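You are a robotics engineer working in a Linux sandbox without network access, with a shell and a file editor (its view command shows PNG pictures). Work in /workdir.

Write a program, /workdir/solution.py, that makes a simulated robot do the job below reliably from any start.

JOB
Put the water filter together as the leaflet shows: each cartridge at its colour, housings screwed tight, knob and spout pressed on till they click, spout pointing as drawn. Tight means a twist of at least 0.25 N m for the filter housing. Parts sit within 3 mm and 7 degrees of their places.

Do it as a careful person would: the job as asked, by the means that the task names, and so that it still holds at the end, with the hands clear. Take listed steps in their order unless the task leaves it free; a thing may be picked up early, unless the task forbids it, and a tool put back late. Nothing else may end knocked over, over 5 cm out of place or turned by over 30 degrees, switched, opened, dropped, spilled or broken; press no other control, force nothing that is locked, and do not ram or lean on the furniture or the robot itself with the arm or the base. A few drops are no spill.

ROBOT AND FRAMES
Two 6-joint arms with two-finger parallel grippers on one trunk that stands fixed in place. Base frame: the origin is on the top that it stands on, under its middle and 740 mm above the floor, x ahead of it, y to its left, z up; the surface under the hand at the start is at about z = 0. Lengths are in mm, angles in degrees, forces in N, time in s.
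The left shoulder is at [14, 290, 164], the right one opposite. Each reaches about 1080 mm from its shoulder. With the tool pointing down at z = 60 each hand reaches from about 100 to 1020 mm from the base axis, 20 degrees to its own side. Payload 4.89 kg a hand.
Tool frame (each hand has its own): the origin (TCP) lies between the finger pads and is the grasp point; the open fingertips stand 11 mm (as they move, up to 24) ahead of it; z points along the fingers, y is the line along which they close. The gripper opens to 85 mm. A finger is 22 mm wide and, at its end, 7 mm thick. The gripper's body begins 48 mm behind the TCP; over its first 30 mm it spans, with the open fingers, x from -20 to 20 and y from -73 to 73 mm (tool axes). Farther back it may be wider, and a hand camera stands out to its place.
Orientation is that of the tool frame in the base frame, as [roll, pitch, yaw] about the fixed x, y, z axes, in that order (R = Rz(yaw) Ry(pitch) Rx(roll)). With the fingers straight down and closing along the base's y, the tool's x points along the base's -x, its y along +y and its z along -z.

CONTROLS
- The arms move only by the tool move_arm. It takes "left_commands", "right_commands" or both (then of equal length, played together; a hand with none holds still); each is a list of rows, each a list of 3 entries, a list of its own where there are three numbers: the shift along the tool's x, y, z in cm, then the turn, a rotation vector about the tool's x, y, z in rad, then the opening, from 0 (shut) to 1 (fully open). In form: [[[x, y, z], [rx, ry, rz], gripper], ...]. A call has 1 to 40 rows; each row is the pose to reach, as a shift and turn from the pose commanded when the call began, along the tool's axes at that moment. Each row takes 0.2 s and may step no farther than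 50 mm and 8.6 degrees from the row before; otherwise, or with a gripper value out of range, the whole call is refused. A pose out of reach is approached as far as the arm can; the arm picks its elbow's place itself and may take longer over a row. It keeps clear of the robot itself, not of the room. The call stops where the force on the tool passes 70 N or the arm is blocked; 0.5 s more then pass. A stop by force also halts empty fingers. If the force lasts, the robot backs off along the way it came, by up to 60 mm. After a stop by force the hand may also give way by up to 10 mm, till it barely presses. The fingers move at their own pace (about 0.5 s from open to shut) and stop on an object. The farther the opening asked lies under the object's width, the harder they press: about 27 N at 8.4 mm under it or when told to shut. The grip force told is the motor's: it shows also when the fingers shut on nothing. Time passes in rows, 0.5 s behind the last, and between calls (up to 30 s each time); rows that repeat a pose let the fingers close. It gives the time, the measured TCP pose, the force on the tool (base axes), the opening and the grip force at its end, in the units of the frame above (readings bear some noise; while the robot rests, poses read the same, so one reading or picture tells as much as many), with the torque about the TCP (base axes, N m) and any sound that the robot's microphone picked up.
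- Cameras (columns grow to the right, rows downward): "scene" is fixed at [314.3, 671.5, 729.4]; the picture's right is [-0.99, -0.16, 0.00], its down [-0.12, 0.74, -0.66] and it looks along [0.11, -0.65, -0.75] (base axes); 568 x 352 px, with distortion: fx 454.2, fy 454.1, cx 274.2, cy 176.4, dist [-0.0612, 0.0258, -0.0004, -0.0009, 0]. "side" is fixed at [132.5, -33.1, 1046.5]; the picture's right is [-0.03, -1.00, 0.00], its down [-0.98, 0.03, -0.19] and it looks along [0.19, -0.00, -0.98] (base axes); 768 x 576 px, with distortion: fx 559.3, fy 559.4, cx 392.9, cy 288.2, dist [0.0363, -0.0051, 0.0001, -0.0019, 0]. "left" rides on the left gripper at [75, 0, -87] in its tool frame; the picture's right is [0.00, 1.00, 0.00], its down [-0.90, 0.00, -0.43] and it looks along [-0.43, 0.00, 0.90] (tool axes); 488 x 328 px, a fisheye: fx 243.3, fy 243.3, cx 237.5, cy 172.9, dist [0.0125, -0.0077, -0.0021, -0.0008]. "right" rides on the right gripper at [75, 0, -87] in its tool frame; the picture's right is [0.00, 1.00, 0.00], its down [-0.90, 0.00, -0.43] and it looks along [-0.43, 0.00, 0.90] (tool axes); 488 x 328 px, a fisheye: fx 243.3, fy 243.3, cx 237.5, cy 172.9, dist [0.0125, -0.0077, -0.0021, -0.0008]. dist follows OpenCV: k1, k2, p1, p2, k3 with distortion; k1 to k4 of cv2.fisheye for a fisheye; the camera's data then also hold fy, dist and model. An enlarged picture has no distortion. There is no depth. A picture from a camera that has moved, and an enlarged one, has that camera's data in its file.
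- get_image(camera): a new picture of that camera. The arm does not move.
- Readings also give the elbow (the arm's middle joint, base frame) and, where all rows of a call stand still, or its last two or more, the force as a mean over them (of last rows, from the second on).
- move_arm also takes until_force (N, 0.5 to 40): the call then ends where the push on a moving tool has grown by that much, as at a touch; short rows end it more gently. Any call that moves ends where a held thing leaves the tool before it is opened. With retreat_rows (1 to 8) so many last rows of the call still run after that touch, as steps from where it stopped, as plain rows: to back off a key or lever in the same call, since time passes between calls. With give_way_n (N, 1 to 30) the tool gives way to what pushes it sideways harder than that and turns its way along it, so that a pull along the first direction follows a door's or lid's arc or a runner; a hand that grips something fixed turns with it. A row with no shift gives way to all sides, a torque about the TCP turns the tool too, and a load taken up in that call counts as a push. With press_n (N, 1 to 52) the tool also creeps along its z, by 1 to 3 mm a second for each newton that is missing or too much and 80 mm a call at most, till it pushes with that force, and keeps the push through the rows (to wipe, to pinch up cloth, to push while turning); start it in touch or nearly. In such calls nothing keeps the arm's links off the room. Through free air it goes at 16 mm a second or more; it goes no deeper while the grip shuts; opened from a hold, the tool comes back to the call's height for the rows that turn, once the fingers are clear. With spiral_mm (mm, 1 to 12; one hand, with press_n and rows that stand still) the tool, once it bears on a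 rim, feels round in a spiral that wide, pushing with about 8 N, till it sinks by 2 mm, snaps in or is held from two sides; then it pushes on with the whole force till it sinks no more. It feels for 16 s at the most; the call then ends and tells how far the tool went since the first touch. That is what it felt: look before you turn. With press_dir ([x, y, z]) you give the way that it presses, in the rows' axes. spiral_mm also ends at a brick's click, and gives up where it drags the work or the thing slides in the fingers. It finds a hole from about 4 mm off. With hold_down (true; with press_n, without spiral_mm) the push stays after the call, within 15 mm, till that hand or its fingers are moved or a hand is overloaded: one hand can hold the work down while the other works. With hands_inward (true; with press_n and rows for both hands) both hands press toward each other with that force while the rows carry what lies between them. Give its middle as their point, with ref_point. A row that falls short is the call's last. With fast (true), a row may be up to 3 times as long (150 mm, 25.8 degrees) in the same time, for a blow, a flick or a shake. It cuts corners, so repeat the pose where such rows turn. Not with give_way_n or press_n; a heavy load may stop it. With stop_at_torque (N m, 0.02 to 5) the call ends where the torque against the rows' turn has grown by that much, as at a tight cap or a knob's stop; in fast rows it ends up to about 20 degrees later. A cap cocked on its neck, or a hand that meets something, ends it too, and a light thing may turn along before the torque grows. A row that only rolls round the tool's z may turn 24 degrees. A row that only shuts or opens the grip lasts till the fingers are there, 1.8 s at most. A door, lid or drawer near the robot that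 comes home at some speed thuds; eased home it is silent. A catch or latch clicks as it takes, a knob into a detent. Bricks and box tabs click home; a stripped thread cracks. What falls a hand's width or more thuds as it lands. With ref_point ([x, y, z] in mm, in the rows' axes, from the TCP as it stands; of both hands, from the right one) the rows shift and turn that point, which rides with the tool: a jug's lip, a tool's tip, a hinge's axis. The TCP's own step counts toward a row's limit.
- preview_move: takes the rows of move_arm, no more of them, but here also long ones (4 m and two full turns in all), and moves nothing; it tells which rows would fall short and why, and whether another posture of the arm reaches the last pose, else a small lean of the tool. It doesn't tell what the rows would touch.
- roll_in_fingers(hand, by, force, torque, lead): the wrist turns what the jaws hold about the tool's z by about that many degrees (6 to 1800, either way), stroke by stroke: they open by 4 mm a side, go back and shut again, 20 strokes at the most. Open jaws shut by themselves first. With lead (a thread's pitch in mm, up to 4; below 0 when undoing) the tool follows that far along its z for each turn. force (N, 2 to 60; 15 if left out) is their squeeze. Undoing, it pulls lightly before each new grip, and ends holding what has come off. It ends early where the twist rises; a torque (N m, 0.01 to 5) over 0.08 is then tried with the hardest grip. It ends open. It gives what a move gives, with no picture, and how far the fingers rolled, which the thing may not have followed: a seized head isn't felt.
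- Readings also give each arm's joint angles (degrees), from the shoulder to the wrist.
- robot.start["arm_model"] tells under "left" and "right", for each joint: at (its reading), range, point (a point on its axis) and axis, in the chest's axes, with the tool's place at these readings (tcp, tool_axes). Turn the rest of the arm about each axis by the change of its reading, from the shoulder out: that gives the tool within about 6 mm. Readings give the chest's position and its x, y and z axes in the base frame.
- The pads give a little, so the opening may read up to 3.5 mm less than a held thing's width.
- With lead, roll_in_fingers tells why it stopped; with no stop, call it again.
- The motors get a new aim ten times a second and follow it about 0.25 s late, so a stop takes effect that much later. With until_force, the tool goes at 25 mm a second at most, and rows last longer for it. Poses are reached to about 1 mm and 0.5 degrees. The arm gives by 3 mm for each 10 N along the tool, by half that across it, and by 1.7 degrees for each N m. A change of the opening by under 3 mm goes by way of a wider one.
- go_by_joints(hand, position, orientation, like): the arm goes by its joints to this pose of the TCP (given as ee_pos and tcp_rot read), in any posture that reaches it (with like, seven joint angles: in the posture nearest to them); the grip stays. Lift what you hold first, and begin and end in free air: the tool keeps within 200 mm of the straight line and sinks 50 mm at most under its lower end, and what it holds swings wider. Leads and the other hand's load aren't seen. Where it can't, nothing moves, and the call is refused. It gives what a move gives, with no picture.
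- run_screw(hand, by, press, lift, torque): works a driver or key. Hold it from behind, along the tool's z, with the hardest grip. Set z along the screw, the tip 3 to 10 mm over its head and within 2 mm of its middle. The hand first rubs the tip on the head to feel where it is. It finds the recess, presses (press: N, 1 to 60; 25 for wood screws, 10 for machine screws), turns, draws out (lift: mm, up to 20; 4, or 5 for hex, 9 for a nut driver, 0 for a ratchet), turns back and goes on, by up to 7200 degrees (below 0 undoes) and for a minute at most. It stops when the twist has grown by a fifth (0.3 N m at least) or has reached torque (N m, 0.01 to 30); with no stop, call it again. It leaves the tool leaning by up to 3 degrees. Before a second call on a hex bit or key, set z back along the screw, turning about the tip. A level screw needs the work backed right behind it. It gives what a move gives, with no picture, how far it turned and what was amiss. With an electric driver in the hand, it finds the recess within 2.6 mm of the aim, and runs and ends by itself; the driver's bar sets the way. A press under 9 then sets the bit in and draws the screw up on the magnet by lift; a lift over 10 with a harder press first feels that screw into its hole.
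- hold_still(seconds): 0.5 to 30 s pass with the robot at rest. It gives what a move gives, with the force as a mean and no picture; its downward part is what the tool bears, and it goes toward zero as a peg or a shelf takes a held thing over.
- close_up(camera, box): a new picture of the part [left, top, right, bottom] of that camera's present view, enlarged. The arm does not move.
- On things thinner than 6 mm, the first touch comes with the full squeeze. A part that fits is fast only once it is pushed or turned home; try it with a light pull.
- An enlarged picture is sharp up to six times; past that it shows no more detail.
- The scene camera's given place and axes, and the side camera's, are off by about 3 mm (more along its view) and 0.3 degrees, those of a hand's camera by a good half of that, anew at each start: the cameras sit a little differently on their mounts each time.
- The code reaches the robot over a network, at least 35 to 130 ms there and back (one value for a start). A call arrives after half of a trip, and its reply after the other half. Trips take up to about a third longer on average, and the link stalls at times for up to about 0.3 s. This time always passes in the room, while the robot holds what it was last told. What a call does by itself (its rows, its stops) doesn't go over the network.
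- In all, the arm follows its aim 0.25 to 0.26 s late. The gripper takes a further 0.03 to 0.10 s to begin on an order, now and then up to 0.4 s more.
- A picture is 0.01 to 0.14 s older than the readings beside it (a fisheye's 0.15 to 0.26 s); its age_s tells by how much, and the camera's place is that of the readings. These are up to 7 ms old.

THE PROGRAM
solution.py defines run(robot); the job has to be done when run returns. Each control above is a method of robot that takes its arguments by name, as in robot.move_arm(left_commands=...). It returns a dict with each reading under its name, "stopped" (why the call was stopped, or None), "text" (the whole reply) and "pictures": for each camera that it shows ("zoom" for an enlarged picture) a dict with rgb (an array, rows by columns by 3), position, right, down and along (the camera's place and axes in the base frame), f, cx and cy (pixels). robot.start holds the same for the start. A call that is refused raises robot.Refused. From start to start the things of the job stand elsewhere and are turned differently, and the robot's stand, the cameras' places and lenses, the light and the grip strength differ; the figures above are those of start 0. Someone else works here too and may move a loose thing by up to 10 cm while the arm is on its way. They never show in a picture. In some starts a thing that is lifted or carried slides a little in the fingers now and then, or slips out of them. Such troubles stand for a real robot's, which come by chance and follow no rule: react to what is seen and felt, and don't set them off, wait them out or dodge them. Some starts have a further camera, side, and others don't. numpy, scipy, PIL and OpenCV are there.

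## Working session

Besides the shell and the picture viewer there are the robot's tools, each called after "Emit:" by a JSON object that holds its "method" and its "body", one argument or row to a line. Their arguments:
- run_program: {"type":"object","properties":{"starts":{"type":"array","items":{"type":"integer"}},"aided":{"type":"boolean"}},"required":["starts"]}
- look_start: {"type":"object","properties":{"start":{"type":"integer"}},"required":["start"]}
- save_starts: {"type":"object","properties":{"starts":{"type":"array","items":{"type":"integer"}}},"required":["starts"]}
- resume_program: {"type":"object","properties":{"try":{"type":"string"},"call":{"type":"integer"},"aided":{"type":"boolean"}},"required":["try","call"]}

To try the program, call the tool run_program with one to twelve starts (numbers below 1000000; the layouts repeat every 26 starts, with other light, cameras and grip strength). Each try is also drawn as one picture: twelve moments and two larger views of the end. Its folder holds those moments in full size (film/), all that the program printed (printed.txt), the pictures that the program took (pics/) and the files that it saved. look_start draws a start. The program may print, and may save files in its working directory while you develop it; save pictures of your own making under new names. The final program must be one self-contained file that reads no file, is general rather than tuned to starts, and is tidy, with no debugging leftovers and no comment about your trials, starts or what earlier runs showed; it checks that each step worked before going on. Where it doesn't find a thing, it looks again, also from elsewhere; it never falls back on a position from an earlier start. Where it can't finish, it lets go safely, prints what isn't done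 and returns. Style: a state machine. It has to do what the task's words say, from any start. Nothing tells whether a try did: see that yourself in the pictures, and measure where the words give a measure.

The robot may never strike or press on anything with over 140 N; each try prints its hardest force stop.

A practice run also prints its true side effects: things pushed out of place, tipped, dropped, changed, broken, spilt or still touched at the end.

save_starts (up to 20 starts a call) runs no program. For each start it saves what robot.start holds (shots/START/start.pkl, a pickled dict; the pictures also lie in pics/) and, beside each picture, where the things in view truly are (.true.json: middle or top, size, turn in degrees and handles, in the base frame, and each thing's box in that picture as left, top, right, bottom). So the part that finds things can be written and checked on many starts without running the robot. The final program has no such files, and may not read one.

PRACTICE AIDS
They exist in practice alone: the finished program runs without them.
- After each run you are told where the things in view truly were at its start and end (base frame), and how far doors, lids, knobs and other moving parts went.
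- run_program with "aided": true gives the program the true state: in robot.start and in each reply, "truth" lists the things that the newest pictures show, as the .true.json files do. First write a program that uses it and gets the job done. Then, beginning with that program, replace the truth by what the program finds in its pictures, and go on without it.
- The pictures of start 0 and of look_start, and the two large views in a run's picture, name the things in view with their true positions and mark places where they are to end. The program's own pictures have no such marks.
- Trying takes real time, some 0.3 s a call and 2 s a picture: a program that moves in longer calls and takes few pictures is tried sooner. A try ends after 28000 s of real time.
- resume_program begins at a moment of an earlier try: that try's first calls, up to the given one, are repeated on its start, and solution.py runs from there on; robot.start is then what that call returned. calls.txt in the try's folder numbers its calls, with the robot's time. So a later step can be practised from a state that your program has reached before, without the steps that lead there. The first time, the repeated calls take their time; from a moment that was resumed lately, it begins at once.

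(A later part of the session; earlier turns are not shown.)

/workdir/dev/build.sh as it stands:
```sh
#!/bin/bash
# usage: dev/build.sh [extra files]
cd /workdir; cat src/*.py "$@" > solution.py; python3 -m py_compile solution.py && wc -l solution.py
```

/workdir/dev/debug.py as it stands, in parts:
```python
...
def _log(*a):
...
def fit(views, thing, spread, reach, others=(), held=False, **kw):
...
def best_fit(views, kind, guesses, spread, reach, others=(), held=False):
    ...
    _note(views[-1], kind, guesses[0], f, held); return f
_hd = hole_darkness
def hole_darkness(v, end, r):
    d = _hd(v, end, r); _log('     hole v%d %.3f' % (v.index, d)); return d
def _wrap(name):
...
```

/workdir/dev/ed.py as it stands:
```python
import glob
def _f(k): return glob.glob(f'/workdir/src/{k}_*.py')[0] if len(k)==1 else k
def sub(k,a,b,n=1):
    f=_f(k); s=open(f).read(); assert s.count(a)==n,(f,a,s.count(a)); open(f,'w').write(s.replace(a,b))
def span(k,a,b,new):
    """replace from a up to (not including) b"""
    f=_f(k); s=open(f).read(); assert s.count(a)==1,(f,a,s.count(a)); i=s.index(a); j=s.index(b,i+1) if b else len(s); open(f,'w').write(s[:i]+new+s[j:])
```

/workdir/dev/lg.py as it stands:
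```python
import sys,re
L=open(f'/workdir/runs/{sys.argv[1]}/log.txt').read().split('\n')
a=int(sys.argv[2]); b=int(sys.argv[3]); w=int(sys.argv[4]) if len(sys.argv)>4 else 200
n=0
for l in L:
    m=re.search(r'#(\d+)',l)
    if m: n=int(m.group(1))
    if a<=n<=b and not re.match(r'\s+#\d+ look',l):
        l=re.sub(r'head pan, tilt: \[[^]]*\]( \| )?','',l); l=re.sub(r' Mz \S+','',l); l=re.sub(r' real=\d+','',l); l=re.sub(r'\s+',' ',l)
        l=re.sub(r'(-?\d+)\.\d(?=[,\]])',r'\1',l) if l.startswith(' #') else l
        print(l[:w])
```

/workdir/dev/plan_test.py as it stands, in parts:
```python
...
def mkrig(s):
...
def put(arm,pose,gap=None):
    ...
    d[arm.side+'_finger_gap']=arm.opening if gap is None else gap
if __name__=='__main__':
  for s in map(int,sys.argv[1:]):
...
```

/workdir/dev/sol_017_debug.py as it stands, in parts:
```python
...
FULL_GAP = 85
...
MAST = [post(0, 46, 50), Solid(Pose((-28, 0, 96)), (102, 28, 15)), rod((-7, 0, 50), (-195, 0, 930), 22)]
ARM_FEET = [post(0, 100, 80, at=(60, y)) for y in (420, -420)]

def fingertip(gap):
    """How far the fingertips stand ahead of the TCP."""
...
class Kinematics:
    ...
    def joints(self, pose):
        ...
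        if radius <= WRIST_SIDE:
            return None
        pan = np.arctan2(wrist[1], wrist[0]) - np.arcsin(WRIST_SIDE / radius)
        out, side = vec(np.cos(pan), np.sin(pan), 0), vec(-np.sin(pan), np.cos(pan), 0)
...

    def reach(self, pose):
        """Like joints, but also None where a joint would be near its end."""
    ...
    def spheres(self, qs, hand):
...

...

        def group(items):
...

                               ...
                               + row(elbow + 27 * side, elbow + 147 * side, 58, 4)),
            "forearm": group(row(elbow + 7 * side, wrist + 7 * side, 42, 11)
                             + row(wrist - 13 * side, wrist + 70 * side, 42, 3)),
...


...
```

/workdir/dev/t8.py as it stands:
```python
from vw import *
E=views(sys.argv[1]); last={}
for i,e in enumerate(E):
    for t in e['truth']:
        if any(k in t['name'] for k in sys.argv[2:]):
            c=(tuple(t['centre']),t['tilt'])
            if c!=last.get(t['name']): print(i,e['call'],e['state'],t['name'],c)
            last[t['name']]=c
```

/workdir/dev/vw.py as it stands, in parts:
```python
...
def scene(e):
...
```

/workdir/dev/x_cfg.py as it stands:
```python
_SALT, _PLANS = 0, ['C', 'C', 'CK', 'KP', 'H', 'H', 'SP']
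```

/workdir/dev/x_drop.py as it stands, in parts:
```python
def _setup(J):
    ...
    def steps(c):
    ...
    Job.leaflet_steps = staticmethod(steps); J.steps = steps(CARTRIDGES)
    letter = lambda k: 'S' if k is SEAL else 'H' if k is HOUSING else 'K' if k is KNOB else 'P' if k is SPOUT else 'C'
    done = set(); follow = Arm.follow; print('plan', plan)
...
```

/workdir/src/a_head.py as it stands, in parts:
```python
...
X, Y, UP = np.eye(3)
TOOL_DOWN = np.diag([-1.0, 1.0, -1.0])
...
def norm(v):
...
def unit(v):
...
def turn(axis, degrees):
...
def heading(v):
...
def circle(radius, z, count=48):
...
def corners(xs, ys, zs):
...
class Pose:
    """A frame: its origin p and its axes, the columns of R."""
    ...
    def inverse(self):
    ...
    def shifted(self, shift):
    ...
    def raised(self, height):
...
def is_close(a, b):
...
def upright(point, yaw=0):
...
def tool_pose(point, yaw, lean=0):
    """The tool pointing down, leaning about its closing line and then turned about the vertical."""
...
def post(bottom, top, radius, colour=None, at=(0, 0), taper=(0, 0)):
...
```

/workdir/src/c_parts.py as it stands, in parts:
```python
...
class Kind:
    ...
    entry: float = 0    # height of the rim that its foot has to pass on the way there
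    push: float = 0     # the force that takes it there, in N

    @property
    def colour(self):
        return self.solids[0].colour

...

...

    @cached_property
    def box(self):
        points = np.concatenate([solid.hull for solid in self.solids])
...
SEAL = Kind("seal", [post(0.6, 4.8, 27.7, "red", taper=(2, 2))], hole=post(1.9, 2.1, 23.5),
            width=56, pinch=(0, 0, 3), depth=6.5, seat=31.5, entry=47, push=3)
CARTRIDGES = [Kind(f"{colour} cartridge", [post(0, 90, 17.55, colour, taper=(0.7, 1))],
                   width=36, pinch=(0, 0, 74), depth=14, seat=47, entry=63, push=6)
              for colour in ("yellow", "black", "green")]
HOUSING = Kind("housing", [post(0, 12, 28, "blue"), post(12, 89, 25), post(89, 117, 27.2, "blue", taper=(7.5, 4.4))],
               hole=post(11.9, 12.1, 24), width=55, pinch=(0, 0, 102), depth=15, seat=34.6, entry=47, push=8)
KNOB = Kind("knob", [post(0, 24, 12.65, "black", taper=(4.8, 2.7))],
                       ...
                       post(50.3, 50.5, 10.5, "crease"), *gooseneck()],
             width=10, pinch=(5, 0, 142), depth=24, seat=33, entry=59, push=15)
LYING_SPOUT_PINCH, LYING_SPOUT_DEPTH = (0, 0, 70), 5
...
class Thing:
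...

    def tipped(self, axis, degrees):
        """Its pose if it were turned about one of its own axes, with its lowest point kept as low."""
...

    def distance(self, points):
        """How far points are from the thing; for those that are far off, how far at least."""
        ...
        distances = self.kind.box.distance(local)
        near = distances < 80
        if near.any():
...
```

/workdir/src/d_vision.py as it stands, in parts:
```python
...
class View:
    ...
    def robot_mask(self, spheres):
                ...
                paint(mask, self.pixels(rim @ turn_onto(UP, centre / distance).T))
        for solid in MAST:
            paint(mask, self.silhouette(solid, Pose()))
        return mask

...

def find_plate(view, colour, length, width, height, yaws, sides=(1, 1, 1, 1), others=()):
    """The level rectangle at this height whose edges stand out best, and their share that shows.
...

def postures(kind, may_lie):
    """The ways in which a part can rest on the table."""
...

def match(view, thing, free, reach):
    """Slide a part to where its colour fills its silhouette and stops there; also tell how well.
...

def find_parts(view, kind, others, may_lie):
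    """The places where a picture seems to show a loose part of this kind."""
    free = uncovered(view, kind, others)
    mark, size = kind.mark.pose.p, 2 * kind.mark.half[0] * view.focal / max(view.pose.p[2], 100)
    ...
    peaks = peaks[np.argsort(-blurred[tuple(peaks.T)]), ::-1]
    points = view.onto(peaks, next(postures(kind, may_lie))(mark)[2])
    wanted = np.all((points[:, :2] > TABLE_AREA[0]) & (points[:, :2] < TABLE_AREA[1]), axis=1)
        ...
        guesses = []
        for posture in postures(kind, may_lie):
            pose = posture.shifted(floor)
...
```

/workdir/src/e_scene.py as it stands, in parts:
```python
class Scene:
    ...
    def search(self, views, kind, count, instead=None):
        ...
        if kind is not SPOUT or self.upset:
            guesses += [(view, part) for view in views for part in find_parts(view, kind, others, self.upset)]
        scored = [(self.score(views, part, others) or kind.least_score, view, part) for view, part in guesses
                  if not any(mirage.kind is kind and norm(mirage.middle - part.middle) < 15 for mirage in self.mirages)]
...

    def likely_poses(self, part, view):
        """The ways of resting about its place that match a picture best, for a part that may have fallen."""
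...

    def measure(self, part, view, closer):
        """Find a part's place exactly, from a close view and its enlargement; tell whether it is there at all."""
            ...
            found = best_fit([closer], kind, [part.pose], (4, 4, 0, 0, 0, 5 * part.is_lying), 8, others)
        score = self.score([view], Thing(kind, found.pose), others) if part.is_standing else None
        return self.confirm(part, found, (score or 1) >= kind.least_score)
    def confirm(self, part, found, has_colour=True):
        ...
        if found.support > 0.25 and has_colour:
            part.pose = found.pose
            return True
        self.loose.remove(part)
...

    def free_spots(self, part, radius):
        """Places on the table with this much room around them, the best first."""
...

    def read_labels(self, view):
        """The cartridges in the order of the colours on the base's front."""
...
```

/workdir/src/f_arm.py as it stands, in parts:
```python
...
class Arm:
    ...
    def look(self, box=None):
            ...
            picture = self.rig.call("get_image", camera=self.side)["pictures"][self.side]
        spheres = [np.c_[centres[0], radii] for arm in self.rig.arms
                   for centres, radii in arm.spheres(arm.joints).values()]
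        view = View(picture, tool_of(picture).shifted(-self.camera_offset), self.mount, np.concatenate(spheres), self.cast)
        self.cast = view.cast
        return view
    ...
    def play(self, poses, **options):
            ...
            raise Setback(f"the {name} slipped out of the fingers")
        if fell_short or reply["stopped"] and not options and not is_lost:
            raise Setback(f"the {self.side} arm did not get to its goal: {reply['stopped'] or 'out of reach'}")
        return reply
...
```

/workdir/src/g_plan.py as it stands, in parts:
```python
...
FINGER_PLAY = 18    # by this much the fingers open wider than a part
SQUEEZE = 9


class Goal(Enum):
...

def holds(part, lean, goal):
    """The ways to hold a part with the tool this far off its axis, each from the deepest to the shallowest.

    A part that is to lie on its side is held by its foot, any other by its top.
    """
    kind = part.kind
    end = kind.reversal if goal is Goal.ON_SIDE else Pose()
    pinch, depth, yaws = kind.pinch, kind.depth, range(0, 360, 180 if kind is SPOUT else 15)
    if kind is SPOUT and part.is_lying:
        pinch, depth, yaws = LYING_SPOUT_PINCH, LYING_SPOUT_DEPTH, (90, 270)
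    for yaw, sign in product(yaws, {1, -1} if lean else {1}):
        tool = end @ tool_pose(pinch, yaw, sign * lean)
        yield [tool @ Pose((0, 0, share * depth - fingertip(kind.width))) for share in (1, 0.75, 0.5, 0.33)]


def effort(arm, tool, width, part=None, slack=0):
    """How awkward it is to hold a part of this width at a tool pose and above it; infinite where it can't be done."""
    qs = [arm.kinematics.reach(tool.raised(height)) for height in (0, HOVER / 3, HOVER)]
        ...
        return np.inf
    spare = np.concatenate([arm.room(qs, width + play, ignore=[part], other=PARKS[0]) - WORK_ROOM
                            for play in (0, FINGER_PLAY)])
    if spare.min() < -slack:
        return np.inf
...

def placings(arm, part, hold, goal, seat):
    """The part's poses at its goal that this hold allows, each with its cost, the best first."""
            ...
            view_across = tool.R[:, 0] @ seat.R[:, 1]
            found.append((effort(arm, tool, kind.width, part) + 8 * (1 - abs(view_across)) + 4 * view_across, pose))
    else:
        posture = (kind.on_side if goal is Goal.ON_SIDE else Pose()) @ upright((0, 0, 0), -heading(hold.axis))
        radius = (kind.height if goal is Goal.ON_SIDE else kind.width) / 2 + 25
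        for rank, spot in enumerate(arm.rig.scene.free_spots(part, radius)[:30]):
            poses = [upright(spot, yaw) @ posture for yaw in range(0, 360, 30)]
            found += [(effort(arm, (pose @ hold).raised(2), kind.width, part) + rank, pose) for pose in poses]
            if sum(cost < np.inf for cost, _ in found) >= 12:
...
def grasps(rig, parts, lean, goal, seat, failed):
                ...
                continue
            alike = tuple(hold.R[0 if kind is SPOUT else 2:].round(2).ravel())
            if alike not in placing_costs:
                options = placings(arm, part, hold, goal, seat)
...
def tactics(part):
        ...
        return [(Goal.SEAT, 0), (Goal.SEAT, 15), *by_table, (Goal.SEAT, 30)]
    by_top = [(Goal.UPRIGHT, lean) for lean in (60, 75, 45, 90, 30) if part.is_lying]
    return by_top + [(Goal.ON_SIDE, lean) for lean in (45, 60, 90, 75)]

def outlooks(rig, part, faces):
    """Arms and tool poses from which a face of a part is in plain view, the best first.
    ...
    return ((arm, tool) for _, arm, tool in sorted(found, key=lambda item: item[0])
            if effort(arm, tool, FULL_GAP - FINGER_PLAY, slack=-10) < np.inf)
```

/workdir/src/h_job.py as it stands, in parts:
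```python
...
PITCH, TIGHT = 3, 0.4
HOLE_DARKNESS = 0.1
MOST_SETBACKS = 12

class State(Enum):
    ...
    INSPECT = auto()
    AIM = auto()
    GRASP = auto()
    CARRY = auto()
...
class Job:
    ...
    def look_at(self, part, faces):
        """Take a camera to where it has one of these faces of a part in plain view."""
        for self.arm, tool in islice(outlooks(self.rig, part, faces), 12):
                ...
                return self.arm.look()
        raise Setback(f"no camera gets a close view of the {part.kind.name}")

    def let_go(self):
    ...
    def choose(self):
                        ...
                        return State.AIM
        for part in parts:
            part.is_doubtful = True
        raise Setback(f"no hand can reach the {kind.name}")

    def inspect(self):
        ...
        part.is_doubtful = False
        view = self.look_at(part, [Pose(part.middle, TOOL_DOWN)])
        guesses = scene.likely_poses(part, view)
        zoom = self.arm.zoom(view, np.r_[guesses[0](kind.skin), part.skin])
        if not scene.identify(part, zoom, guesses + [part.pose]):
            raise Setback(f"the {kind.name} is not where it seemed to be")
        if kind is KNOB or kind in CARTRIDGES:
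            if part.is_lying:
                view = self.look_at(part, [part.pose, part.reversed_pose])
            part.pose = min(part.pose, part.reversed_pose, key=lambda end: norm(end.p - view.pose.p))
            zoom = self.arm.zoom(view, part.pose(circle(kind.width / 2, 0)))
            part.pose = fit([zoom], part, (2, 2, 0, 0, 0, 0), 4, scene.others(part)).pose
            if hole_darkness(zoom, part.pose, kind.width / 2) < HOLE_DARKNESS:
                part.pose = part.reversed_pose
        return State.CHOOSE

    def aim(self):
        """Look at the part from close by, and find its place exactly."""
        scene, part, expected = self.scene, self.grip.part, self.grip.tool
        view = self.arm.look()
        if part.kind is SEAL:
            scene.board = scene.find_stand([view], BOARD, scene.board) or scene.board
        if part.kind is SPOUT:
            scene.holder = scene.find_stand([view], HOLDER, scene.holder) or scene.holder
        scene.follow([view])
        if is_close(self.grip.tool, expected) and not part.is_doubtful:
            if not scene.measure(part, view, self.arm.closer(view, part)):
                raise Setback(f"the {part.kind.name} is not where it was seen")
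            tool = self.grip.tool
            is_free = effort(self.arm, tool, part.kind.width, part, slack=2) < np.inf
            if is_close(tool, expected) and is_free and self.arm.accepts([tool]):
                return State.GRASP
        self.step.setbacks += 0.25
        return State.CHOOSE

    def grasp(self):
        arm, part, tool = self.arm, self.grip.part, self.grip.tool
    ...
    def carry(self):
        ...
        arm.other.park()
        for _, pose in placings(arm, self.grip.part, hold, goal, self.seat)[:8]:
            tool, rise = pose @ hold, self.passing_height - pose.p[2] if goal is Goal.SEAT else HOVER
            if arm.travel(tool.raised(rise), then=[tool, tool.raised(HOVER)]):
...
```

```bash
cd /workdir/dev && export OMP_NUM_THREADS=1 && cat >> t7.py <<'EOF'
print('low')
for h in (g.hold,hold):
    pose=upright((385,460,0),0)@upright((0,0,0),-heading(h.axis))
    for yaw in range(0,360,30):
        t=(upright((385,460,0),yaw)@upright((0,0,0),-heading(h.axis))@h).raised(2); q=arm.kinematics.reach(t)
        if q is not None: print(yaw,'slant %.1f roll %.2f'%(slant(t),t.R[2,1]),{k:round(float((c[0,:,2]-r).min())) for k,(c,r) in arm.spheres([q],36).items() if k in('hand','wrist')},arm.room([q],36)[0])
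J=mkrig(18); arm=J.rig.arms[1]; P=Pose((155.6,-129.8,41.1),Rotation.from_euler('xyz',(179.1,-60.6,139.5),True).as_matrix()); q=arm.kinematics.joints(P)
print(q,{k:c[0][(c[0,:,2]-r).argmin()] for k,(c,r) in arm.spheres([q],54).items()},arm.room([q],54)[0]); print(arm.spheres([q],54)['wrist'][0][0]); print([(t.kind.name,t.pose.p) for t in J.scene.loose if t.kind in(HOUSING,SPOUT)])
EOF
python3 t7.py | sed -n '/^low/,$p'
```

```text
low
60 slant 75.0 roll 0.00 {'wrist': 12, 'hand': 0} [-21.  50. 182. 444.]
120 slant 75.0 roll 0.00 {'wrist': 92, 'hand': 0} [  2. 226. 180. 365.]
150 slant 75.0 roll 0.00 {'wrist': 92, 'hand': 0} [-51. 231. 181. 432.]
300 slant 75.0 roll 0.00 {'wrist': 92, 'hand': 0} [  2.  81. 294. 541.]
60 slant 75.5 roll 0.01 {'wrist': 7, 'hand': -2} [-19.  51. 182. 448.]
120 slant 75.5 roll 0.01 {'wrist': 89, 'hand': -2} [  0. 225. 180. 367.]
150 slant 75.5 roll 0.01 {'wrist': 89, 'hand': -2} [-53. 230. 181. 434.]
300 slant 75.5 roll 0.01 {'wrist': 89, 'hand': -2} [  0.  81. 294. 545.]
[  4.   3. 150. 102.  52.  26.] {'shoulder': array([  60., -420.,    4.]), 'upper arm': array([  51., -282.,  164.]), 'forearm': array([ 259., -400.,  238.]), 'wrist': array([ 296., -254.,  147.]), 'hand': array([ 128., -146.,   26.])} [-34.  73. 114. 341.]
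[[ 245. -274.  246.]
 [ 267. -273.  218.]
 [ 289. -271.  191.]
 [ 326. -281.  170.]
 [ 296. -254.  147.]]
[('housing', array([ 153., -172.,    0.])), ('housing', array([ 334., -280.,    0.])), ('housing', array([ 312., -180.,    0.])), ('spout', array([ 431., -243.,   20.]))]
```

```bash
cd /workdir && python3 dev/lg.py 021_start19 128 165 170 | grep -v "scene" | head -30
```

```text
 #128 l1 [27, 201, 76] [-179, -5, 60] F [0, 1, 0] gap 44.4 
 #129 l10 {'until_force': 4} [26, 202, 28] [-179, -5, 61] F [-0, -0, -0] gap 44.4 
 #130 l1 [26, 202, 28] [-179, -5, 61] F [-0, 1, 0] gap 25.6 
 #131 l5 [26, 202, 76] [-179, -5, 61] F [0, -0, -0] gap 25.6 
CARRY [9 knob sb3.5] t=210 #131
 #132 preview left hand would fall short: row 26 (row 26: the arm would meet the robot's body; short by 24.0 mm and 0.0 degrees; another posture of the arm reaches the la
 #133 preview left hand would fall short: row 26 (row 26: the arm would meet the robot's body; short by 24.0 mm and 0.0 degrees; another posture of the arm reaches the la
 #134 preview left hand would fall short: row 27 (row 27: the arm would meet the robot's body; short by 25.0 mm and 0.0 degrees; another posture of the arm reaches the la
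 #135 preview left hand would fall short: row 22 (row 22: the arm would meet the robot's body; short by 26.0 mm and 0.0 degrees; another posture of the arm reaches the la
 #136 preview left hand would fall short: row 22 (row 22: the arm would meet the robot's body; short by 26.0 mm and 0.0 degrees; another posture of the arm reaches the la
 #137 preview left hand would fall short: row 23 (row 23: the arm would meet the robot's body; short by 26.0 mm and 0.0 degrees; another posture of the arm reaches the la
 #138 preview left hand would fall short: row 18 (row 18: the arm would meet the robot's body; short by 26.0 mm and 0.0 degrees; another posture of the arm reaches the la
 #139 preview left hand would fall short: row 18 (row 18: the arm would meet the robot's body; short by 26.0 mm and 0.0 degrees; another posture of the arm reaches the la
 #140 preview left hand would fall short: row 19 (row 19: the arm would meet the robot's body; short by 27.0 mm and 0.0 degrees; another posture of the arm reaches the la
 #141 preview left hand would fall short: row 9 (row 9: the arm would meet the robot's body; short by 30.0 mm and 0.0 degrees; another posture of the arm reaches the last
 #142 preview left hand would fall short: row 11 (row 11: the arm would meet the robot's body; short by 28.0 mm and 0.0 degrees; another posture of the arm reaches the la
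 #143 preview left hand would fall short: row 11 (row 11: the arm would meet the robot's body; short by 28.0 mm and 0.0 degrees; another posture of the arm reaches the la
 #144 preview left hand would fall short: row 5 (row 5: the arm would meet the robot's body; short by 29.0 mm and 0.0 degrees; another posture of the arm reaches the last
 #145 preview left hand would fall short: row 7 (row 7: the arm would meet the robot's body; short by 30.0 mm and 0.0 degrees; another posture of the arm reaches the last
 #146 preview left hand would fall short: row 7 (row 7: the arm would meet the robot's body; short by 30.0 mm and 0.0 degrees; another posture of the arm reaches the last
 #147 preview left hand would fall short: row 26 (row 26: the arm would meet the robot's body; short by 27.0 mm and 0.0 degrees; another posture of the arm reaches the la
 #148 preview left hand would fall short: row 26 (row 26: the arm would meet the robot's body; short by 27.0 mm and 0.0 degrees; another posture of the arm reaches the la
 #149 preview left hand would fall short: row 27 (row 27: the arm would meet the robot's body; short by 27.0 mm and 0.0 degrees; another posture of the arm reaches the la
 #150 preview left hand would fall short: row 22 (row 22: the arm would meet the robot's body; short by 29.0 mm and 0.0 degrees; another posture of the arm reaches the la
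 #151 preview left hand would fall short: row 22 (row 22: the arm would meet the robot's body; short by 28.0 mm and 0.0 degrees; another posture of the arm reaches the la
 #152 preview left hand would fall short: row 23 (row 23: the arm would meet the robot's body; short by 29.0 mm and 0.0 degrees; another posture of the arm reaches the la
 #153 preview left hand would fall short: row 30 (row 30: the arm would meet the robot's body; short by 26.0 mm and 0.0 degrees; another posture of the arm reaches the la
 #154 preview left hand would fall short: row 30 (row 30: the arm would meet the robot's body; short by 26.0 mm and 0.0 degrees; another posture of the arm reaches the la
 #155 preview left hand would fall short: row 31 (row 31: the arm would meet the robot's body; short by 25.0 mm and 0.0 degrees; another posture of the arm reaches the la
!!! carry Setback there is no way to take the knob along
```

```bash
cd /workdir/dev && export OMP_NUM_THREADS=1 && cat > e2.py <<'EOF'
from ed import *
# robot shape
sub('b','''ARM_FEET = [''','''MAST_SPHERES = np.r_[[(0, 0, 20, 54)], np.linspace((-110, 0, 96, 32), (54, 0, 96, 32), 8),
                     np.linspace((-7, 0, 50, 23), (-195, 0, 930, 23), 50)]
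ARM_FEET = [''')
sub('b','''            "forearm": group(''','''            "heel": group([(shoulder + 138 * side, 88)]),
            "forearm": group(''')
sub('d','''        for solid in MAST:
            paint(mask, self.silhouette(solid, Pose()))
''','')
sub('f','''        spheres = [np.c_[centres[0], radii] for arm in self.rig.arms
                   for centres, radii in arm.spheres(arm.joints).values()]
        view = View(picture, tool_of(picture).shifted(-self.camera_offset), self.mount, np.concatenate(spheres), self.cast)
''','''        links = [np.c_[centres[0], radii] for arm in self.rig.arms
                 for name, (centres, radii) in arm.spheres(arm.joints).items() if name != "heel"]
        tool = tool_of(picture).shifted(-self.camera_offset)
        view = View(picture, tool, self.mount, np.concatenate([MAST_SPHERES, *links]), self.cast)
''')
sub('f','''        if fell_short or reply["stopped"] and not options and not is_lost:
''','''        if fell_short and norm(self.pose.p - poses[-1].p) > 6 or reply["stopped"] and not options and not is_lost:
''')
# vision
span('d','def hole_darkness(','def find_plate(','''def has_hole(view, end, radius):
    """Whether a sharp edge runs round the middle of a part's end, as the rim of a hole does and a shadow does not."""
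    spokes = np.stack([circle(share * radius, 0, 36) for share in np.linspace(0.15, 0.75, 41)], axis=1)
    light = gaussian_filter1d(sample(view.light.mean(axis=2), view.project(end(spokes))), 1, axis=0, mode="wrap")
    sharp, soft = (gaussian_filter1d(light, blur, axis=1, mode="nearest") for blur in (1.5, 4))
    return np.median(np.abs(sharp - soft)[:, 8:32].max(axis=1)) > 0.011


''')
span('d','def postures(kind, may_lie):','def match(','''def postures(kind, tilts):
    """The poses in which a part rests on the table at these tilts, with its middle over the origin."""
    for tilt in tilts:
        rolls = (90, -90) if kind is SPOUT else (0,)
        yaws = range(0, 180 if kind in CARTRIDGES and tilt == 90 else 360, 15) if tilt % 180 else (0,)
        yield from (kind.resting(turn(UP, yaw) @ turn(Y, tilt) @ turn(UP, roll)) for roll, yaw in product(rolls, yaws))


''')
sub('d','''def find_parts(view, kind, others, may_lie):
    """The places where a picture seems to show a loose part of this kind."""
''','''def find_parts(view, kind, others, tilts):
    """The places where a picture seems to show a loose part of this kind, at one of these tilts."""
''')
sub('d','next(postures(kind, may_lie))','next(postures(kind, tilts))')
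sub('d','for posture in postures(kind, may_lie):','for posture in postures(kind, tilts):')
span('c','''    @property
    def on_side(self):''','''    @cached_property
    def skin''','''    def resting(self, axes):
        """Its pose on the table with these axes, and with its middle over the origin."""
        return Pose((*(-self.height / 2 * axes[:2, 2]), -(self.skin @ axes[2]).min()), axes)

''')
span('c','''    def tipped(self''','''    def distance(self''','')
sub('c','''    push: float = 0     # the force that takes it there, in N
''','''    push: float = 0     # the force that takes it there, in N
    tilts: tuple = (0, 90)  # at which it can rest by itself
    leans: tuple = ()       # at which it may rest against something
''')
sub('c','width=56, pinch=(0, 0, 3), depth=6.5, seat=31.5, entry=47, push=3)','width=56, pinch=(0, 0, 3), depth=6.5, seat=31.5, entry=47, push=3, tilts=(0,), leans=(10, 20))')
sub('c','depth=14, seat=47, entry=63, push=6)','depth=14, seat=47, entry=63, push=6, leans=(15, 30, 55, 70, 80))')
sub('c','''               hole=post(11.9, 12.1, 24), width=55, pinch=(0, 0, 102), depth=15, seat=34.6, entry=47, push=8)''','''               hole=post(11.9, 12.1, 24), width=55, pinch=(0, 0, 102), depth=15, seat=34.6, entry=47, push=8,
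               tilts=(0, 90, 180), leans=(15, 30, 65, 78, 102, 115, 150))''')
sub('c','depth=24, seat=33, entry=59, push=15)','depth=24, seat=33, entry=59, push=15, tilts=(90,), leans=(70, 80, 100, 110))')
sub('e','''            guesses += [(view, part) for view in views for part in find_parts(view, kind, others, self.upset)]
''','''            tilts = kind.tilts if self.upset else (0,)
            guesses += [(view, part) for view in views for part in find_parts(view, kind, others, tilts)]
''')
span('e','    def likely_poses(','    def measure(','''    def likely_poses(self, part, view, tilts):
        """The ways of resting about its place that match a picture best, for a part that may have fallen."""
        kind, others = part.kind, self.others(part)
        free, place = uncovered(view, kind, others), (*part.middle[:2], resting_height(part.middle, others))
        found = [match(view, Thing(kind, posture.shifted(place)), free, 35) for posture in postures(kind, tilts)]
        return [thing.pose for _, thing in sorted(found, key=lambda item: -item[0])[:25]]

    def identify(self, part, view, zoom):
        """Find out how a part rests, be it askew on something else; tell whether it is there at all."""
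        kind, others = part.kind, self.others(part)
        guesses = self.likely_poses(part, view, kind.tilts) + [part.pose]
        found = best_fit([zoom], kind, guesses, (4, 4, 0, 0, 0, 5), 5, others)
        if kind.leans:
            guesses = [found.pose] + self.likely_poses(part, view, kind.leans)
            askew = best_fit([zoom], kind, guesses, (4, 4, 5, 5, 5, 5), 5, others)
            found = askew if askew.evidence > 1.3 * found.evidence else found
        return self.confirm(part, view, found)

''')
span('e','''        score = self.score([view], Thing(kind, found.pose), others) if part.is_standing''','''            part.pose = found.pose
            return True''','''        return self.confirm(part, view, found)

    def confirm(self, part, view, found):
        """Take over a fit. If it is too poor, forget the part, and don't be taken in by it again."""
        seen = Thing(part.kind, found.pose)
        score = self.score([view], seen, self.others(part)) or 1
        leniency = 0.6 if seen.is_lying else 1
        if found.support > 0.25 * leniency and score >= part.kind.least_score * leniency:
''')
span('e','    def free_spots(','    def read_labels(','''    def room(self, points, part):
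        """How far points are from all but this part. The robot counts as bigger than it is, as it is hard to work near."""
        robot = [MAST[0].distance(points) - 60] + [foot.distance(points) - 110 for foot in ARM_FEET]
        return np.min([thing.distance(points) for thing in self.others(part)] + robot, axis=0)

    def free_spots(self, part, radius):
        """Places on the table with this much room around them, the best first."""
        spots = self.base.pose(corners(np.arange(-360, 361, 40), np.arange(-300, 61, 40), [10]))
        room = self.room(spots, part) - radius
        order = np.argsort(norm(spots - part.middle) - 5 * np.minimum(room, 60))
        return [spots[i] * (1, 1, 0) for i in order if room[i] > 0 and spots[i, 0] > 100]

''')
# planning
span('g','def holds(','def effort(','''def holds(part, lean, goal):
    """The ways to hold a part with the tool this far off its axis, each from the deepest to the shallowest.

    A part is held by its top, unless it is to lie on its side: then by its foot, or anywhere if it lies already.
    """
    kind = part.kind
    pinch, depth, yaws = kind.pinch, kind.depth, range(0, 360, 180 if kind is SPOUT else 15)
    if kind is SPOUT and part.is_lying:
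        pinch, depth, yaws = LYING_SPOUT_PINCH, LYING_SPOUT_DEPTH, (90, 270)
    ends = [Pose(), kind.reversal] if part.is_lying else [kind.reversal]
    pinches = [pinch, kind.height / 2 * UP] if part.is_lying and goal is Goal.ON_SIDE else [pinch]
    for end, point, yaw, sign in product(ends if goal is Goal.ON_SIDE else [Pose()], pinches, yaws, {1, -1} if lean else {1}):
        tool = end @ tool_pose(point, yaw, sign * lean)
        yield [tool @ Pose((0, 0, share * depth - fingertip(kind.width))) for share in (1, 0.75, 0.5, 0.33)]


''')
sub('g','def placings(arm, part, hold, goal, seat):','def placings(arm, part, hold, goal, seat, slack=0):')
sub('g','''            found.append((effort(arm, tool, kind.width, part) + 8 * (1 - abs(view_across)) + 4 * view_across, pose))
''','''            cost = effort(arm, tool, kind.width, part, slack)
            found.append((cost + 8 * (1 - abs(view_across)) + 4 * view_across, pose))
''')
sub('g','''        posture = (kind.on_side if goal is Goal.ON_SIDE else Pose()) @ upright((0, 0, 0), -heading(hold.axis))
''','''        posture = kind.resting(turn(Y, 90 * (goal is Goal.ON_SIDE)) @ turn(UP, -heading(hold.axis)))
''')
sub('g','effort(arm, (pose @ hold).raised(2), kind.width, part) + rank','effort(arm, pose @ hold, kind.width, part, slack) + rank')
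sub('g','''            alike = tuple(hold.R[0 if kind is SPOUT else 2:].round(2).ravel())
''','''            alike = tuple(np.r_[hold.R[0 if kind is SPOUT else 2:].ravel(), hold.p[2] / 100].round(2))
''')
span('g','''    by_top = [''','def outlooks(','''    by_top = [(Goal.UPRIGHT, lean) for lean in (60, 70, 45, 90, 30) if part.is_lying]
    return by_top + [(Goal.ON_SIDE, lean) for lean in ((90, 70, 45) if part.is_lying else (45, 60, 35))]


def shoves(rig, part):
    """Arms, with the poses between which their shut fingers can push a part to more room, the best first."""
    def room(shift):
        return np.minimum(rig.scene.room(part.skin + shift, part), 40)

    def is_blocked(way):
        return any(thing.distance(part.skin + share * way).min() < min(thing.distance(part.skin).min(), 0) - 2
                   for thing in rig.scene.others(part) + MAST + ARM_FEET for share in (0.1, 0.5, 1))

    ways = [way for way in circle(SHOVE, 0, 24) if room(way).mean() > room(0).mean() and not is_blocked(way)]
    for way in sorted(ways, key=lambda way: -room(way).mean()):
        for lean, height in product((0, 25, -25, 50, -50), (0.5, 0.15, 0.85)):
            behind = part.pose(height * part.kind.height * UP) - np.linspace(0, 2, 71)[:, None] * way
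            tips = behind[np.argmax(part.distance(behind) > 16)] - part.kind.width / 4 * UP
            for arm, yaw in product(sorted(rig.arms, key=lambda arm: norm(arm.kinematics.base - tips)), range(0, 360, 30)):
                start = tool_pose(tips, yaw, lean) @ Pose((0, 0, -fingertip(0)))
                end = start.shifted(way * (1 + 10 / SHOVE))
                if effort(arm, start, 0, play=0) + effort(arm, end, 0, part, play=0) < np.inf:
                    yield arm, start, end


''')
sub('g','''SQUEEZE = 9
''','''SQUEEZE = 9
SHOVE = 60          # a part that no grasp reaches is pushed this far
''')
sub('g','def effort(arm, tool, width, part=None, slack=0):','def effort(arm, tool, width, part=None, slack=0, play=FINGER_PLAY):')
sub('g','''    spare = np.concatenate([arm.room(qs, width + play, ignore=[part], other=PARKS[0]) - WORK_ROOM
                            for play in (0, FINGER_PLAY)])
''','''    spare = np.concatenate([arm.room(qs, gap, ignore=[part], other=PARKS[0]) - WORK_ROOM
                            for gap in {width, width + play}])
''')
sub('g','if effort(arm, tool, FULL_GAP - FINGER_PLAY, slack=-10) < np.inf)','if effort(arm, tool, FULL_GAP, slack=-10, play=0) < np.inf)')
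# job
sub('h','HOLE_DARKNESS = 0.1\n','')
sub('h','''    AIM = auto()
''','''    SHOVE = auto()
    AIM = auto()
''')
sub('h','''        """Take a camera to where it has one of these faces of a part in plain view."""''','''        """A picture from where one of these faces of a part is in plain view; None if no camera gets there."""''')
sub('h','''        raise Setback(f"no camera gets a close view of the {part.kind.name}")
''','''        return None
''')
sub('h','''        for part in parts:
            part.is_doubtful = True
        raise Setback(f"no hand can reach the {kind.name}")
''','''        if seated:
            raise Setback(f"no hand can reach the {kind.name}")
        return State.SHOVE
''')
span('h','''        view = self.look_at(part, [Pose(part.middle, TOOL_DOWN)])''','''    def aim(self)''','''        view = self.look_at(part, [Pose(part.middle, TOOL_DOWN)])
        if view:
            around = part.middle + circle(kind.height / 2 + 10, 0)
            if not scene.identify(part, view, self.arm.zoom(view, np.r_[around, part.skin])):
                raise Setback(f"the {kind.name} is not where it seemed to be")
        if kind is KNOB or kind in CARTRIDGES:
            if part.is_lying:
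                view = self.look_at(part, [part.pose, part.reversed_pose])
            if view:
                part.pose = min(part.pose, part.reversed_pose, key=lambda end: norm(end.p - view.pose.p))
                zoom = self.arm.zoom(view, part.pose(circle(kind.width / 2, 0)))
                end = fit([zoom], part, (2, 2, 0, 0, 0, 0), 4, scene.others(part)).pose
                part.pose = part.pose if has_hole(zoom, end, kind.width / 2) else part.reversed_pose
        return State.CHOOSE

    def shove(self):
        """Push a part that no grasp reaches away from what hems it in."""
        kind = self.step.kind
        for part in self.scene.parts(kind):
            part.is_doubtful = self.scene.upset = True
            fresh = (shove for shove in shoves(self.rig, part) if not any(is_close(shove[1], p) for p in self.failed))
            for self.arm, start, end in islice(fresh, 10 * (not part.is_standing)):
                self.arm.other.park()
                self.arm.opening = 0
                if self.arm.travel(start.raised(HOVER), then=[start, end, end.raised(HOVER)]):
                    self.failed.append(start)
                    self.scene.loose.remove(part)
                    if not self.arm.feel_to(start, speed=25, force=4):
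                        self.arm.feel_to(end, speed=20, force=4)
                    self.arm.glide(self.arm.aim.raised(HOVER), speed=40)
                    self.step.setbacks += 0.5
                    return State.SURVEY
        raise Setback(f"no hand can reach the {kind.name}")

''')
span('h','''        for _, pose in placings(arm, self.grip.part''','''            tool, rise = pose''','''        poses = [pose for _, pose in placings(arm, self.grip.part, hold, goal, self.seat, slack=3)[:8]]
        for pose in poses + [self.grip.part.pose] * (goal is not Goal.SEAT):
''')
sub('/workdir/dev/debug.py',"""_hd = hole_darkness
def hole_darkness(v, end, r):
    d = _hd(v, end, r); _log('     hole v%d %.3f' % (v.index, d)); return d""","""_hd = has_hole
def has_hole(v, end, r):
    d = _hd(v, end, r); _log('     hole v%d %d' % (v.index, d)); return d""")
EOF
python3 e2.py && cd .. && dev/build.sh && cd dev && cat > plan2.py <<'EOF'
from plan_test import *
import os
def solve(J,part):
    S=J.scene; k=part.kind; out=[]
    for arm in J.rig.arms: put(arm,arm.kinematics.poses(PARKS)[0])
    try:
        for faces in ([Pose(part.middle,TOOL_DOWN)],[part.pose,part.reversed_pose])[:2 if part.is_lying else 1]:
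            if not next(outlooks(J.rig,part,faces),None): out.append('NOLOOK%d'%len(faces))
        for n in range(5):
            if J.choose() is State.SHOVE:
                part=S.parts(k)[0]
                for arm,a,b in islice(shoves(J.rig,part),10):
                    arm.other.park(); arm.opening=0
                    if arm.travel(a.raised(HOVER)): break
                else: raise Setback('no shove')
                part.pose=part.pose.shifted(unit(b.p-a.p)*SHOVE*.8); put(arm,b.raised(HOVER)); out.append('%s SHOVE %.0f'%(arm.side[0].upper(),slant(a))); continue
            g=J.grip; arm=g.arm; S.loose.remove(g.part); arm.load=Thing(k,g.hold.inverse()); put(arm,g.tool.raised(48),k.width); arm.opening=k.width
            J.carry(); out.append('%s %s %.0f>%.0f'%(arm.side[0].upper(),g.goal.name,slant(g.tool),slant(arm.pose)))
            if g.goal is Goal.SEAT: return True,out
            S.loose.append(Thing(k,arm.held[0].pose.raised(-HOVER))); arm.load=None; put(arm,arm.pose,k.width+18)
    except Setback as e: out.append('FAIL '+str(e))
    return False,out
def fresh(s,k):
    J=mkrig(s); J.rig.n=0
    for arm in J.rig.arms: arm.aim=arm.pose
    while J.step.kind is not k:
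        p=J.scene.parts(J.step.kind)[0]; J.scene.mount(p,J.steps.pop(0).spot)
    return J
def case(seed,trial):
    rng=np.random.default_rng([seed,trial])
    s=rng.integers(26); k=[*CARTRIDGES,HOUSING,HOUSING,HOUSING][rng.integers(6)]; J=fresh(s,k); S=J.scene
    P=S.parts(k); part=P[rng.integers(len(P))]; home=part.pose.p*(1,1,0)
    for q in P:
        if q is not part: q.kind=Kind('x',HOUSING.solids)
    home=home+(J.seat.p*(1,1,0)-home)*rng.random()*(rng.random()<.4)
    L=list(postures(k,(90,))); obst=S.others(part)+MAST+ARM_FEET
    clear=lambda pose: min(t.distance(pose(k.skin)).min() for t in obst)
    while True:
        pose=(upright((0,0,0),180*rng.integers(2))@L[rng.integers(len(L))]).shifted(home+np.r_[rng.normal(0,50,2),0])
        if clear(pose)>0: break
    d=np.cross(pose.axis,UP)*rng.choice([-1,1]); left=rng.uniform(0,160)
    while left>0:
        mid=pose(k.height/2*UP); left-=2
        moves=[Pose(2*d)]+[Pose(mid+e*pose.axis)@Pose(R=turn(UP,a))@Pose(-mid-e*pose.axis) for e in (-k.height/2,k.height/2) for a in (2,-2)]
        ok=[m for m in moves if clear(m@pose)>0 and (m(mid)-mid)@d>0.5]
        if not ok: break
        pose=ok[0]@pose; d=ok[0].R@d
    part.pose=pose
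    return s,J,part,clear(pose)
if __name__=='__main__':
    ok=n=0; C={}
    for trial in range(int(sys.argv[2])):
        s,J,part,cl=case(int(sys.argv[1]),trial); where=(trial,s,part.kind.name,part.middle.round(),'hd %.0f clear %.0f'%(heading(part.pose.axis),cl))
        t0=time.time(); good,out=solve(J,part); ok+=good; n+=1
        key=' '.join(o.split()[1] for o in out if o[0] in 'LR'); C[key]=C.get(key,0)+1
        if not good or len(sys.argv)>3 or 'SHOVE' in key or 'NOLOOK1' in out: print(*where,'%.0fs'%(time.time()-t0),out,flush=True)
    print(ok,'of',n,C)
EOF
(timeout 560 python3 plan2.py 1 30 > /tmp/p1.txt 2>&1 & timeout 560 python3 plan_test.py 15 16 18 21 24 25 0 1 2 3 4 5 6 7 8 9 10 11 12 13 14 17 19 20 22 23 > /tmp/p2.txt 2>&1; wait); cat /tmp/p1.txt | cut -c1-220; cut -c1-200 /tmp/p2.txt | grep "FAIL\|/\|-[-+ ]\|Error"; wc -l /tmp/p2.txt
```

```text
1857 solution.py
/workdir/src/f_arm.py:235: UserWarning: Gimbal lock detected. Setting third angle to zero since it is not possible to uniquely determine all angles.
  self.follow(poses)
/workdir/dev/plan2.py:54: UserWarning: Gimbal lock detected. Setting third angle to zero since it is not possible to uniquely determine all angles.
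  t0=time.time(); good,out=solve(J,part); ok+=good; n+=1
5 21 green cartridge [416. 298.  18.] hd 58 clear 0 285s ['L ON_SIDE 0>0', 'L ON_SIDE 0>0', 'L ON_SIDE 0>0', 'L ON_SIDE 0>0', 'L ON_SIDE 0>0']
17 19 housing [437. 128.  28.] hd -90 clear 2 11s ['FAIL no shove']
19 3 green cartridge [387. 267.  18.] hd -2 clear 0 27s ['L SHOVE 0', 'L UPRIGHT 30>60', 'L SEAT 0>0']
22 1 black cartridge [491. 144.  18.] hd 88 clear 0 46s ['L SHOVE 0', 'L SHOVE 0', 'L SHOVE 0', 'L UPRIGHT 0>90', 'L SEAT 0>0']
28 of 30 {'UPRIGHT SEAT': 24, 'ON_SIDE ON_SIDE ON_SIDE ON_SIDE ON_SIDE': 1, '': 1, 'SHOVE UPRIGHT SEAT': 1, 'SHOVE SHOVE SHOVE UPRIGHT SEAT': 1, 'ON_SIDE UPRIGHT SEAT': 2}
15 ++++++++ +++ +++ 257s 509 sL-90>0 sL-90>0 sL/15/60>0 yL/60/-75>-90 bR0>0 gR45>0 hR0>0 hR0>30 hR0>30 kR45>30 sR-88>-90
16 ++++++++ +++ +++ 206s 498 sL-90>0 sL-45>0 sL-45>0 yL/30/-75>-90 bL-75>0 gR0>0 hR0>0 hR0>30 hR-135>-30 kR0>30 sR-83>-90
18 ++++++++ +++ +++ 26s 505 sR-60>0 sR-60>0 sL-75>0 yL0>0 bL0>0 gR120>0 hR0>0 hR0>-30 hR-90>30 kR/15/30>-45 sR-60>-90
3 /tmp/p2.txt
```

```bash
cd /workdir/dev && export OMP_NUM_THREADS=1 && cat > t7.py <<'EOF'
from plan2 import *
np.set_printoptions(precision=0,suppress=True,linewidth=200)
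for s in (15,16):
    J=fresh(s,CARTRIDGES[0]); S=J.scene
    for arm in J.rig.arms: put(arm,arm.kinematics.poses(PARKS)[0])
    part=S.parts(CARTRIDGES[0])[0]; arm=J.rig.arms[0]; print(s,[(t.kind.name[:3],t.pose.p) for t in S.loose if t.kind in CARTRIDGES])
    t0=time.time(); g=grasps(J.rig,[part],0,Goal.SEAT,J.seat,[]); print(len(g),'%.1fs'%(time.time()-t0))
    for yaw in (0,90):
        tool=tool_pose(part.pose.p+(0,0,82),yaw); q=arm.kinematics.reach(tool); print(q,arm.room([q],54,ignore=[part]),arm.spheres([q],54)['heel'])
    if g:
        q=g[0].arm.kinematics.reach(g[0].tool.raised(HOVER)); path=g[0].arm.line(g[0].arm.joints,q); print(g[0].arm.side,q,g[0].arm.room(path,54)[:,0])
EOF
timeout 200 python3 t7.py
```

```text
15 [('yel', array([307., 507.,   0.])), ('bla', array([401., 351.,   0.])), ('gre', array([224., 413.,   0.]))]
8 0.4s
[-50. -29. 152. 123.  90. -50.] [[ 18.  84. 146. 254.]] (array([[[166., 332., 164.]]]), array([88.]))
[-50. -29. 152. 123.  90.  40.] [[ 18.  81. 146. 254.]] (array([[[166., 332., 164.]]]), array([88.]))
left [-50. -35. 144. 109.  90. -50.] [44. 38. 57. 53. 49. 46. 42. 29. 16.  3. 46. 34. 41. 47. 33. 29. 18.]
16 [('yel', array([331., 383.,   0.])), ('bla', array([305., 304.,   0.])), ('gre', array([253., 382.,   0.]))]
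8 0.6s
[-22. -26. 150. 125.  90. -22.] [[ 17.  80. 143. 315.]] (array([[[111., 292., 164.]]]), array([88.]))
[-22. -26. 150. 125.  90.  68.] [[ 13.  91. 143. 315.]] (array([[[111., 292., 164.]]]), array([88.]))
left [-22. -33. 143. 110.  90. -22.] [46. 46. 53. 47. 42. 39. 61. 50. 40. 30. 19.  8. -2. 44. 34.]
```

```bash
cd /workdir/dev && export OMP_NUM_THREADS=1 && python3 - <<'EOF'
from ed import *
sub('c','near = distances < 80','near = distances < 110')
EOF
cat > t7.py <<'EOF'
from plan2 import *
import warnings; warnings.simplefilter('ignore')
np.set_printoptions(precision=0,suppress=True,linewidth=200)
for tr in (5,17):
    s,J,part,cl=case(1,tr); t0=time.time(); print(s,J.scene.base.pose.p,J.scene.leaflet.pose.p,heading(J.scene.leaflet.pose.R[:,0]),part.middle,solve(J,part),time.time()-t0,flush=True)
EOF
(timeout 560 python3 t7.py > /tmp/p1.txt 2>&1 & timeout 560 python3 plan_test.py 15 16 18 21 24 25 0 1 2 3 4 5 6 7 8 9 10 11 12 13 14 17 19 20 22 23 > /tmp/p2.txt 2>&1; wait); cat /tmp/p1.txt | cut -c1-260; cut -c1-200 /tmp/p2.txt | grep "FAIL\|/\|-[-+ ]\|Error"; wc -l /tmp/p2.txt
```

```text
21 [305.  80.   0.] [441.  95.   0.] -85.0 [416. 298.  18.] (True, ['L ON_SIDE 0>0', 'R UPRIGHT 33>60', 'L SEAT 0>0']) 8.306964874267578
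19 [355.  80.   0.] [460.  57.   0.] -92.0 [437. 128.  28.] (False, ['FAIL no shove']) 10.951375007629395
15 ++++++++ +++ +++ 22s 509 sL-90>0 sL-90>0 sL/15/60>0 yL0>0 bL0>0 gR45>0 hR0>0 hR0>30 hR0>30 kR45>30 sR-88>-90
18 ++++++++ +++ +++ 25s 505 sR-60>0 sR-60>0 sL-75>0 yL0>0 bL0>0 gR120>0 hR0>0 hR0>-30 hR-90>30 kR/15/30>-45 sR-60>-90
6 ++++++++ +++ +++ 41s 550 sL-90>0 sL-60>0 sL-60>0 yR/15/135>0 bR0>0 gR165>0 hR0>0 hR0>30 hR-135>-30 kR-45>30 sR-87>-90
24 /tmp/p2.txt
```

```bash
cd /workdir/dev && export OMP_NUM_THREADS=1 && python3 - <<'EOF'
from ed import *
span('g','''    def room(shift):''','''        for lean, height in product(''','''    obstacles = rig.scene.others(part) + MAST + ARM_FEET

    def room(shift):
        return np.minimum(rig.scene.room(part.skin + shift, part), 40).mean()

    def is_open(shift):
        return all(thing.distance(part.skin + shift).min() > min(thing.distance(part.skin).min(), 0) - 4
                   for thing in obstacles)

    def gain(way):
        """The room that is won for each push, where it may take several."""
        pushes = takewhile(lambda count: is_open(count * way), (0.2, 0.5, 1, 2, 3, 4))
        return max([(room(count * way) - room(0)) / count for count in pushes if count >= 1], default=0)

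    ways = circle(SHOVE, 0, 24) @ turn(UP, heading(part.pose.axis)).T
    for way in sorted((way for way in ways if gain(way) > 0), key=gain, reverse=True):
''')
sub('/workdir/dev/x_drop.py',"""    letter = lambda""","""    complete = J.scene.complete; ALL = [SEAL] * 3 + CARTRIDGES + [HOUSING] * 3 + [KNOB, SPOUT]
    J.scene.complete = lambda views, kinds: complete(views, kinds if J.arm.is_calibrated or J.arm.other.is_calibrated else ALL)
    letter = lambda""")
EOF
sed -i "s/^_SALT.*/_SALT, _PLANS = 0, ['C', 'C', 'cH', 'H']/" x_cfg.py
sed -i 's/^import os$/import os, warnings; warnings.simplefilter("ignore")/' plan2.py
(timeout 500 python3 t7.py > /tmp/p1.txt 2>&1; timeout 400 python3 plan2.py 2 40 >> /tmp/p1.txt 2>&1 & timeout 500 python3 plan2.py 3 40 > /tmp/p2.txt 2>&1; wait); cat /tmp/p1.txt /tmp/p2.txt | cut -c1-220; cd ..; dev/build.sh dev/debug.py dev/x_drop.py dev/x_cfg.py
```

```text
21 [305.  80.   0.] [441.  95.   0.] -85.0 [416. 298.  18.] (True, ['L ON_SIDE 0>0', 'R UPRIGHT 33>60', 'L SEAT 0>0']) 8.909937620162964
19 [355.  80.   0.] [460.  57.   0.] -92.0 [437. 128.  28.] (False, ['L SHOVE 25', 'L SHOVE 0', 'L SHOVE 25', 'L SHOVE 0', 'L UPRIGHT 41>60']) 63.07579302787781
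26 11 green cartridge [335. 232.  18.] hd 88 clear 0 18s ['L SHOVE 50', 'L UPRIGHT 30>60', 'L SEAT 0>0']
4 0 housing [ 334. -258.   28.] hd 111 clear 0 427s ['R ON_SIDE 0>0', 'R ON_SIDE 0>0', 'R ON_SIDE 0>0', 'R ON_SIDE 0>0', 'R ON_SIDE 0>0']
6 10 green cartridge [334. -33.  18.] hd -90 clear 1 23s ['L SHOVE 50', 'L ON_SIDE 30>0', 'L UPRIGHT 30>60', 'L SEAT 0>0']
1975 solution.py
```

```bash
cd /workdir/dev && export OMP_NUM_THREADS=1 && cat > t7.py <<'EOF'
from plan2 import *
np.set_printoptions(precision=0,suppress=True,linewidth=200)
s,J,part,cl=case(3,4); S=J.scene; k=part.kind
print([(t.kind.name,t.pose.p) for t in S.loose])
for arm in J.rig.arms: put(arm,arm.kinematics.poses(PARKS)[0])
t0=time.time(); J.choose(); g=J.grip; arm=g.arm; print(time.time()-t0,g.goal,g.tool.p,arm.joints)
S.loose.remove(g.part); arm.load=Thing(k,g.hold.inverse()); put(arm,g.tool.raised(48),k.width); arm.opening=k.width
print('start room',arm.room([arm.joints],55,arm.load))
for c,pose in placings(arm,g.part,g.hold,g.goal,J.seat,3)[:4]:
    t=(pose@g.hold).raised(HOVER); q=arm.kinematics.reach(t); path=arm.line(arm.joints,q); t0=time.time()
    print('%.0f'%c,pose(58*UP),q,'routes',len(list(islice(arm.routes(q),1))),'%.1fs'%(time.time()-t0),'end room',arm.room([q],55,arm.load)[0],'direct',arm.room(path,55,arm.load).min(axis=0))
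for h in (48,60,80,100,130,170): print(h,arm.room([arm.kinematics.reach(g.tool.raised(h))],55,arm.load))
EOF
timeout 300 python3 t7.py
```

```text
[('x', array([ 257., -235.,    0.])), ('housing', array([ 355., -313.,   28.])), ('x', array([ 368., -203.,    0.])), ('spout', array([ 434., -322.,   20.])), ('knob', array([ 292., -147.,    0.]))]
6.107536792755127 Goal.ON_SIDE [ 349. -299.   33.] [  -3.  -18.  145.  127.   90. -114.]
start room [[  0. 118. 172. 355.]]
0 [ 185. -130.   28.] [ 48. -21. 146. 125.  90.  48.] routes 0 8.7s end room [ 52. 117.  70. 328.] direct [-16. 110.  70. 328.]
0 [ 185. -130.   28.] [ 50. -12. 141. 129.  90. 110.] routes 0 10.0s end room [ 42. 144.  69. 268.] direct [-15. 119.  69. 268.]
0 [ 185. -130.   28.] [ 50. -16. 143. 127.  90.  80.] routes 0 9.2s end room [ 36. 131.  64. 295.] direct [-15. 119.  64. 295.]
0 [ 185. -130.   28.] [ 44. -25. 148. 123.  90.  14.] routes 0 8.2s end room [ 51.  87.  81. 347.] direct [-20.  87.  81. 347.]
48 [[  0. 118. 172. 355.]]
60 [[  0. 125. 172. 359.]]
80 [[ -2. 136. 172. 366.]]
100 [[  6. 148. 172. 372.]]
130 [[ 23. 163. 172. 380.]]
170 [[ 59. 168. 172. 388.]]
```

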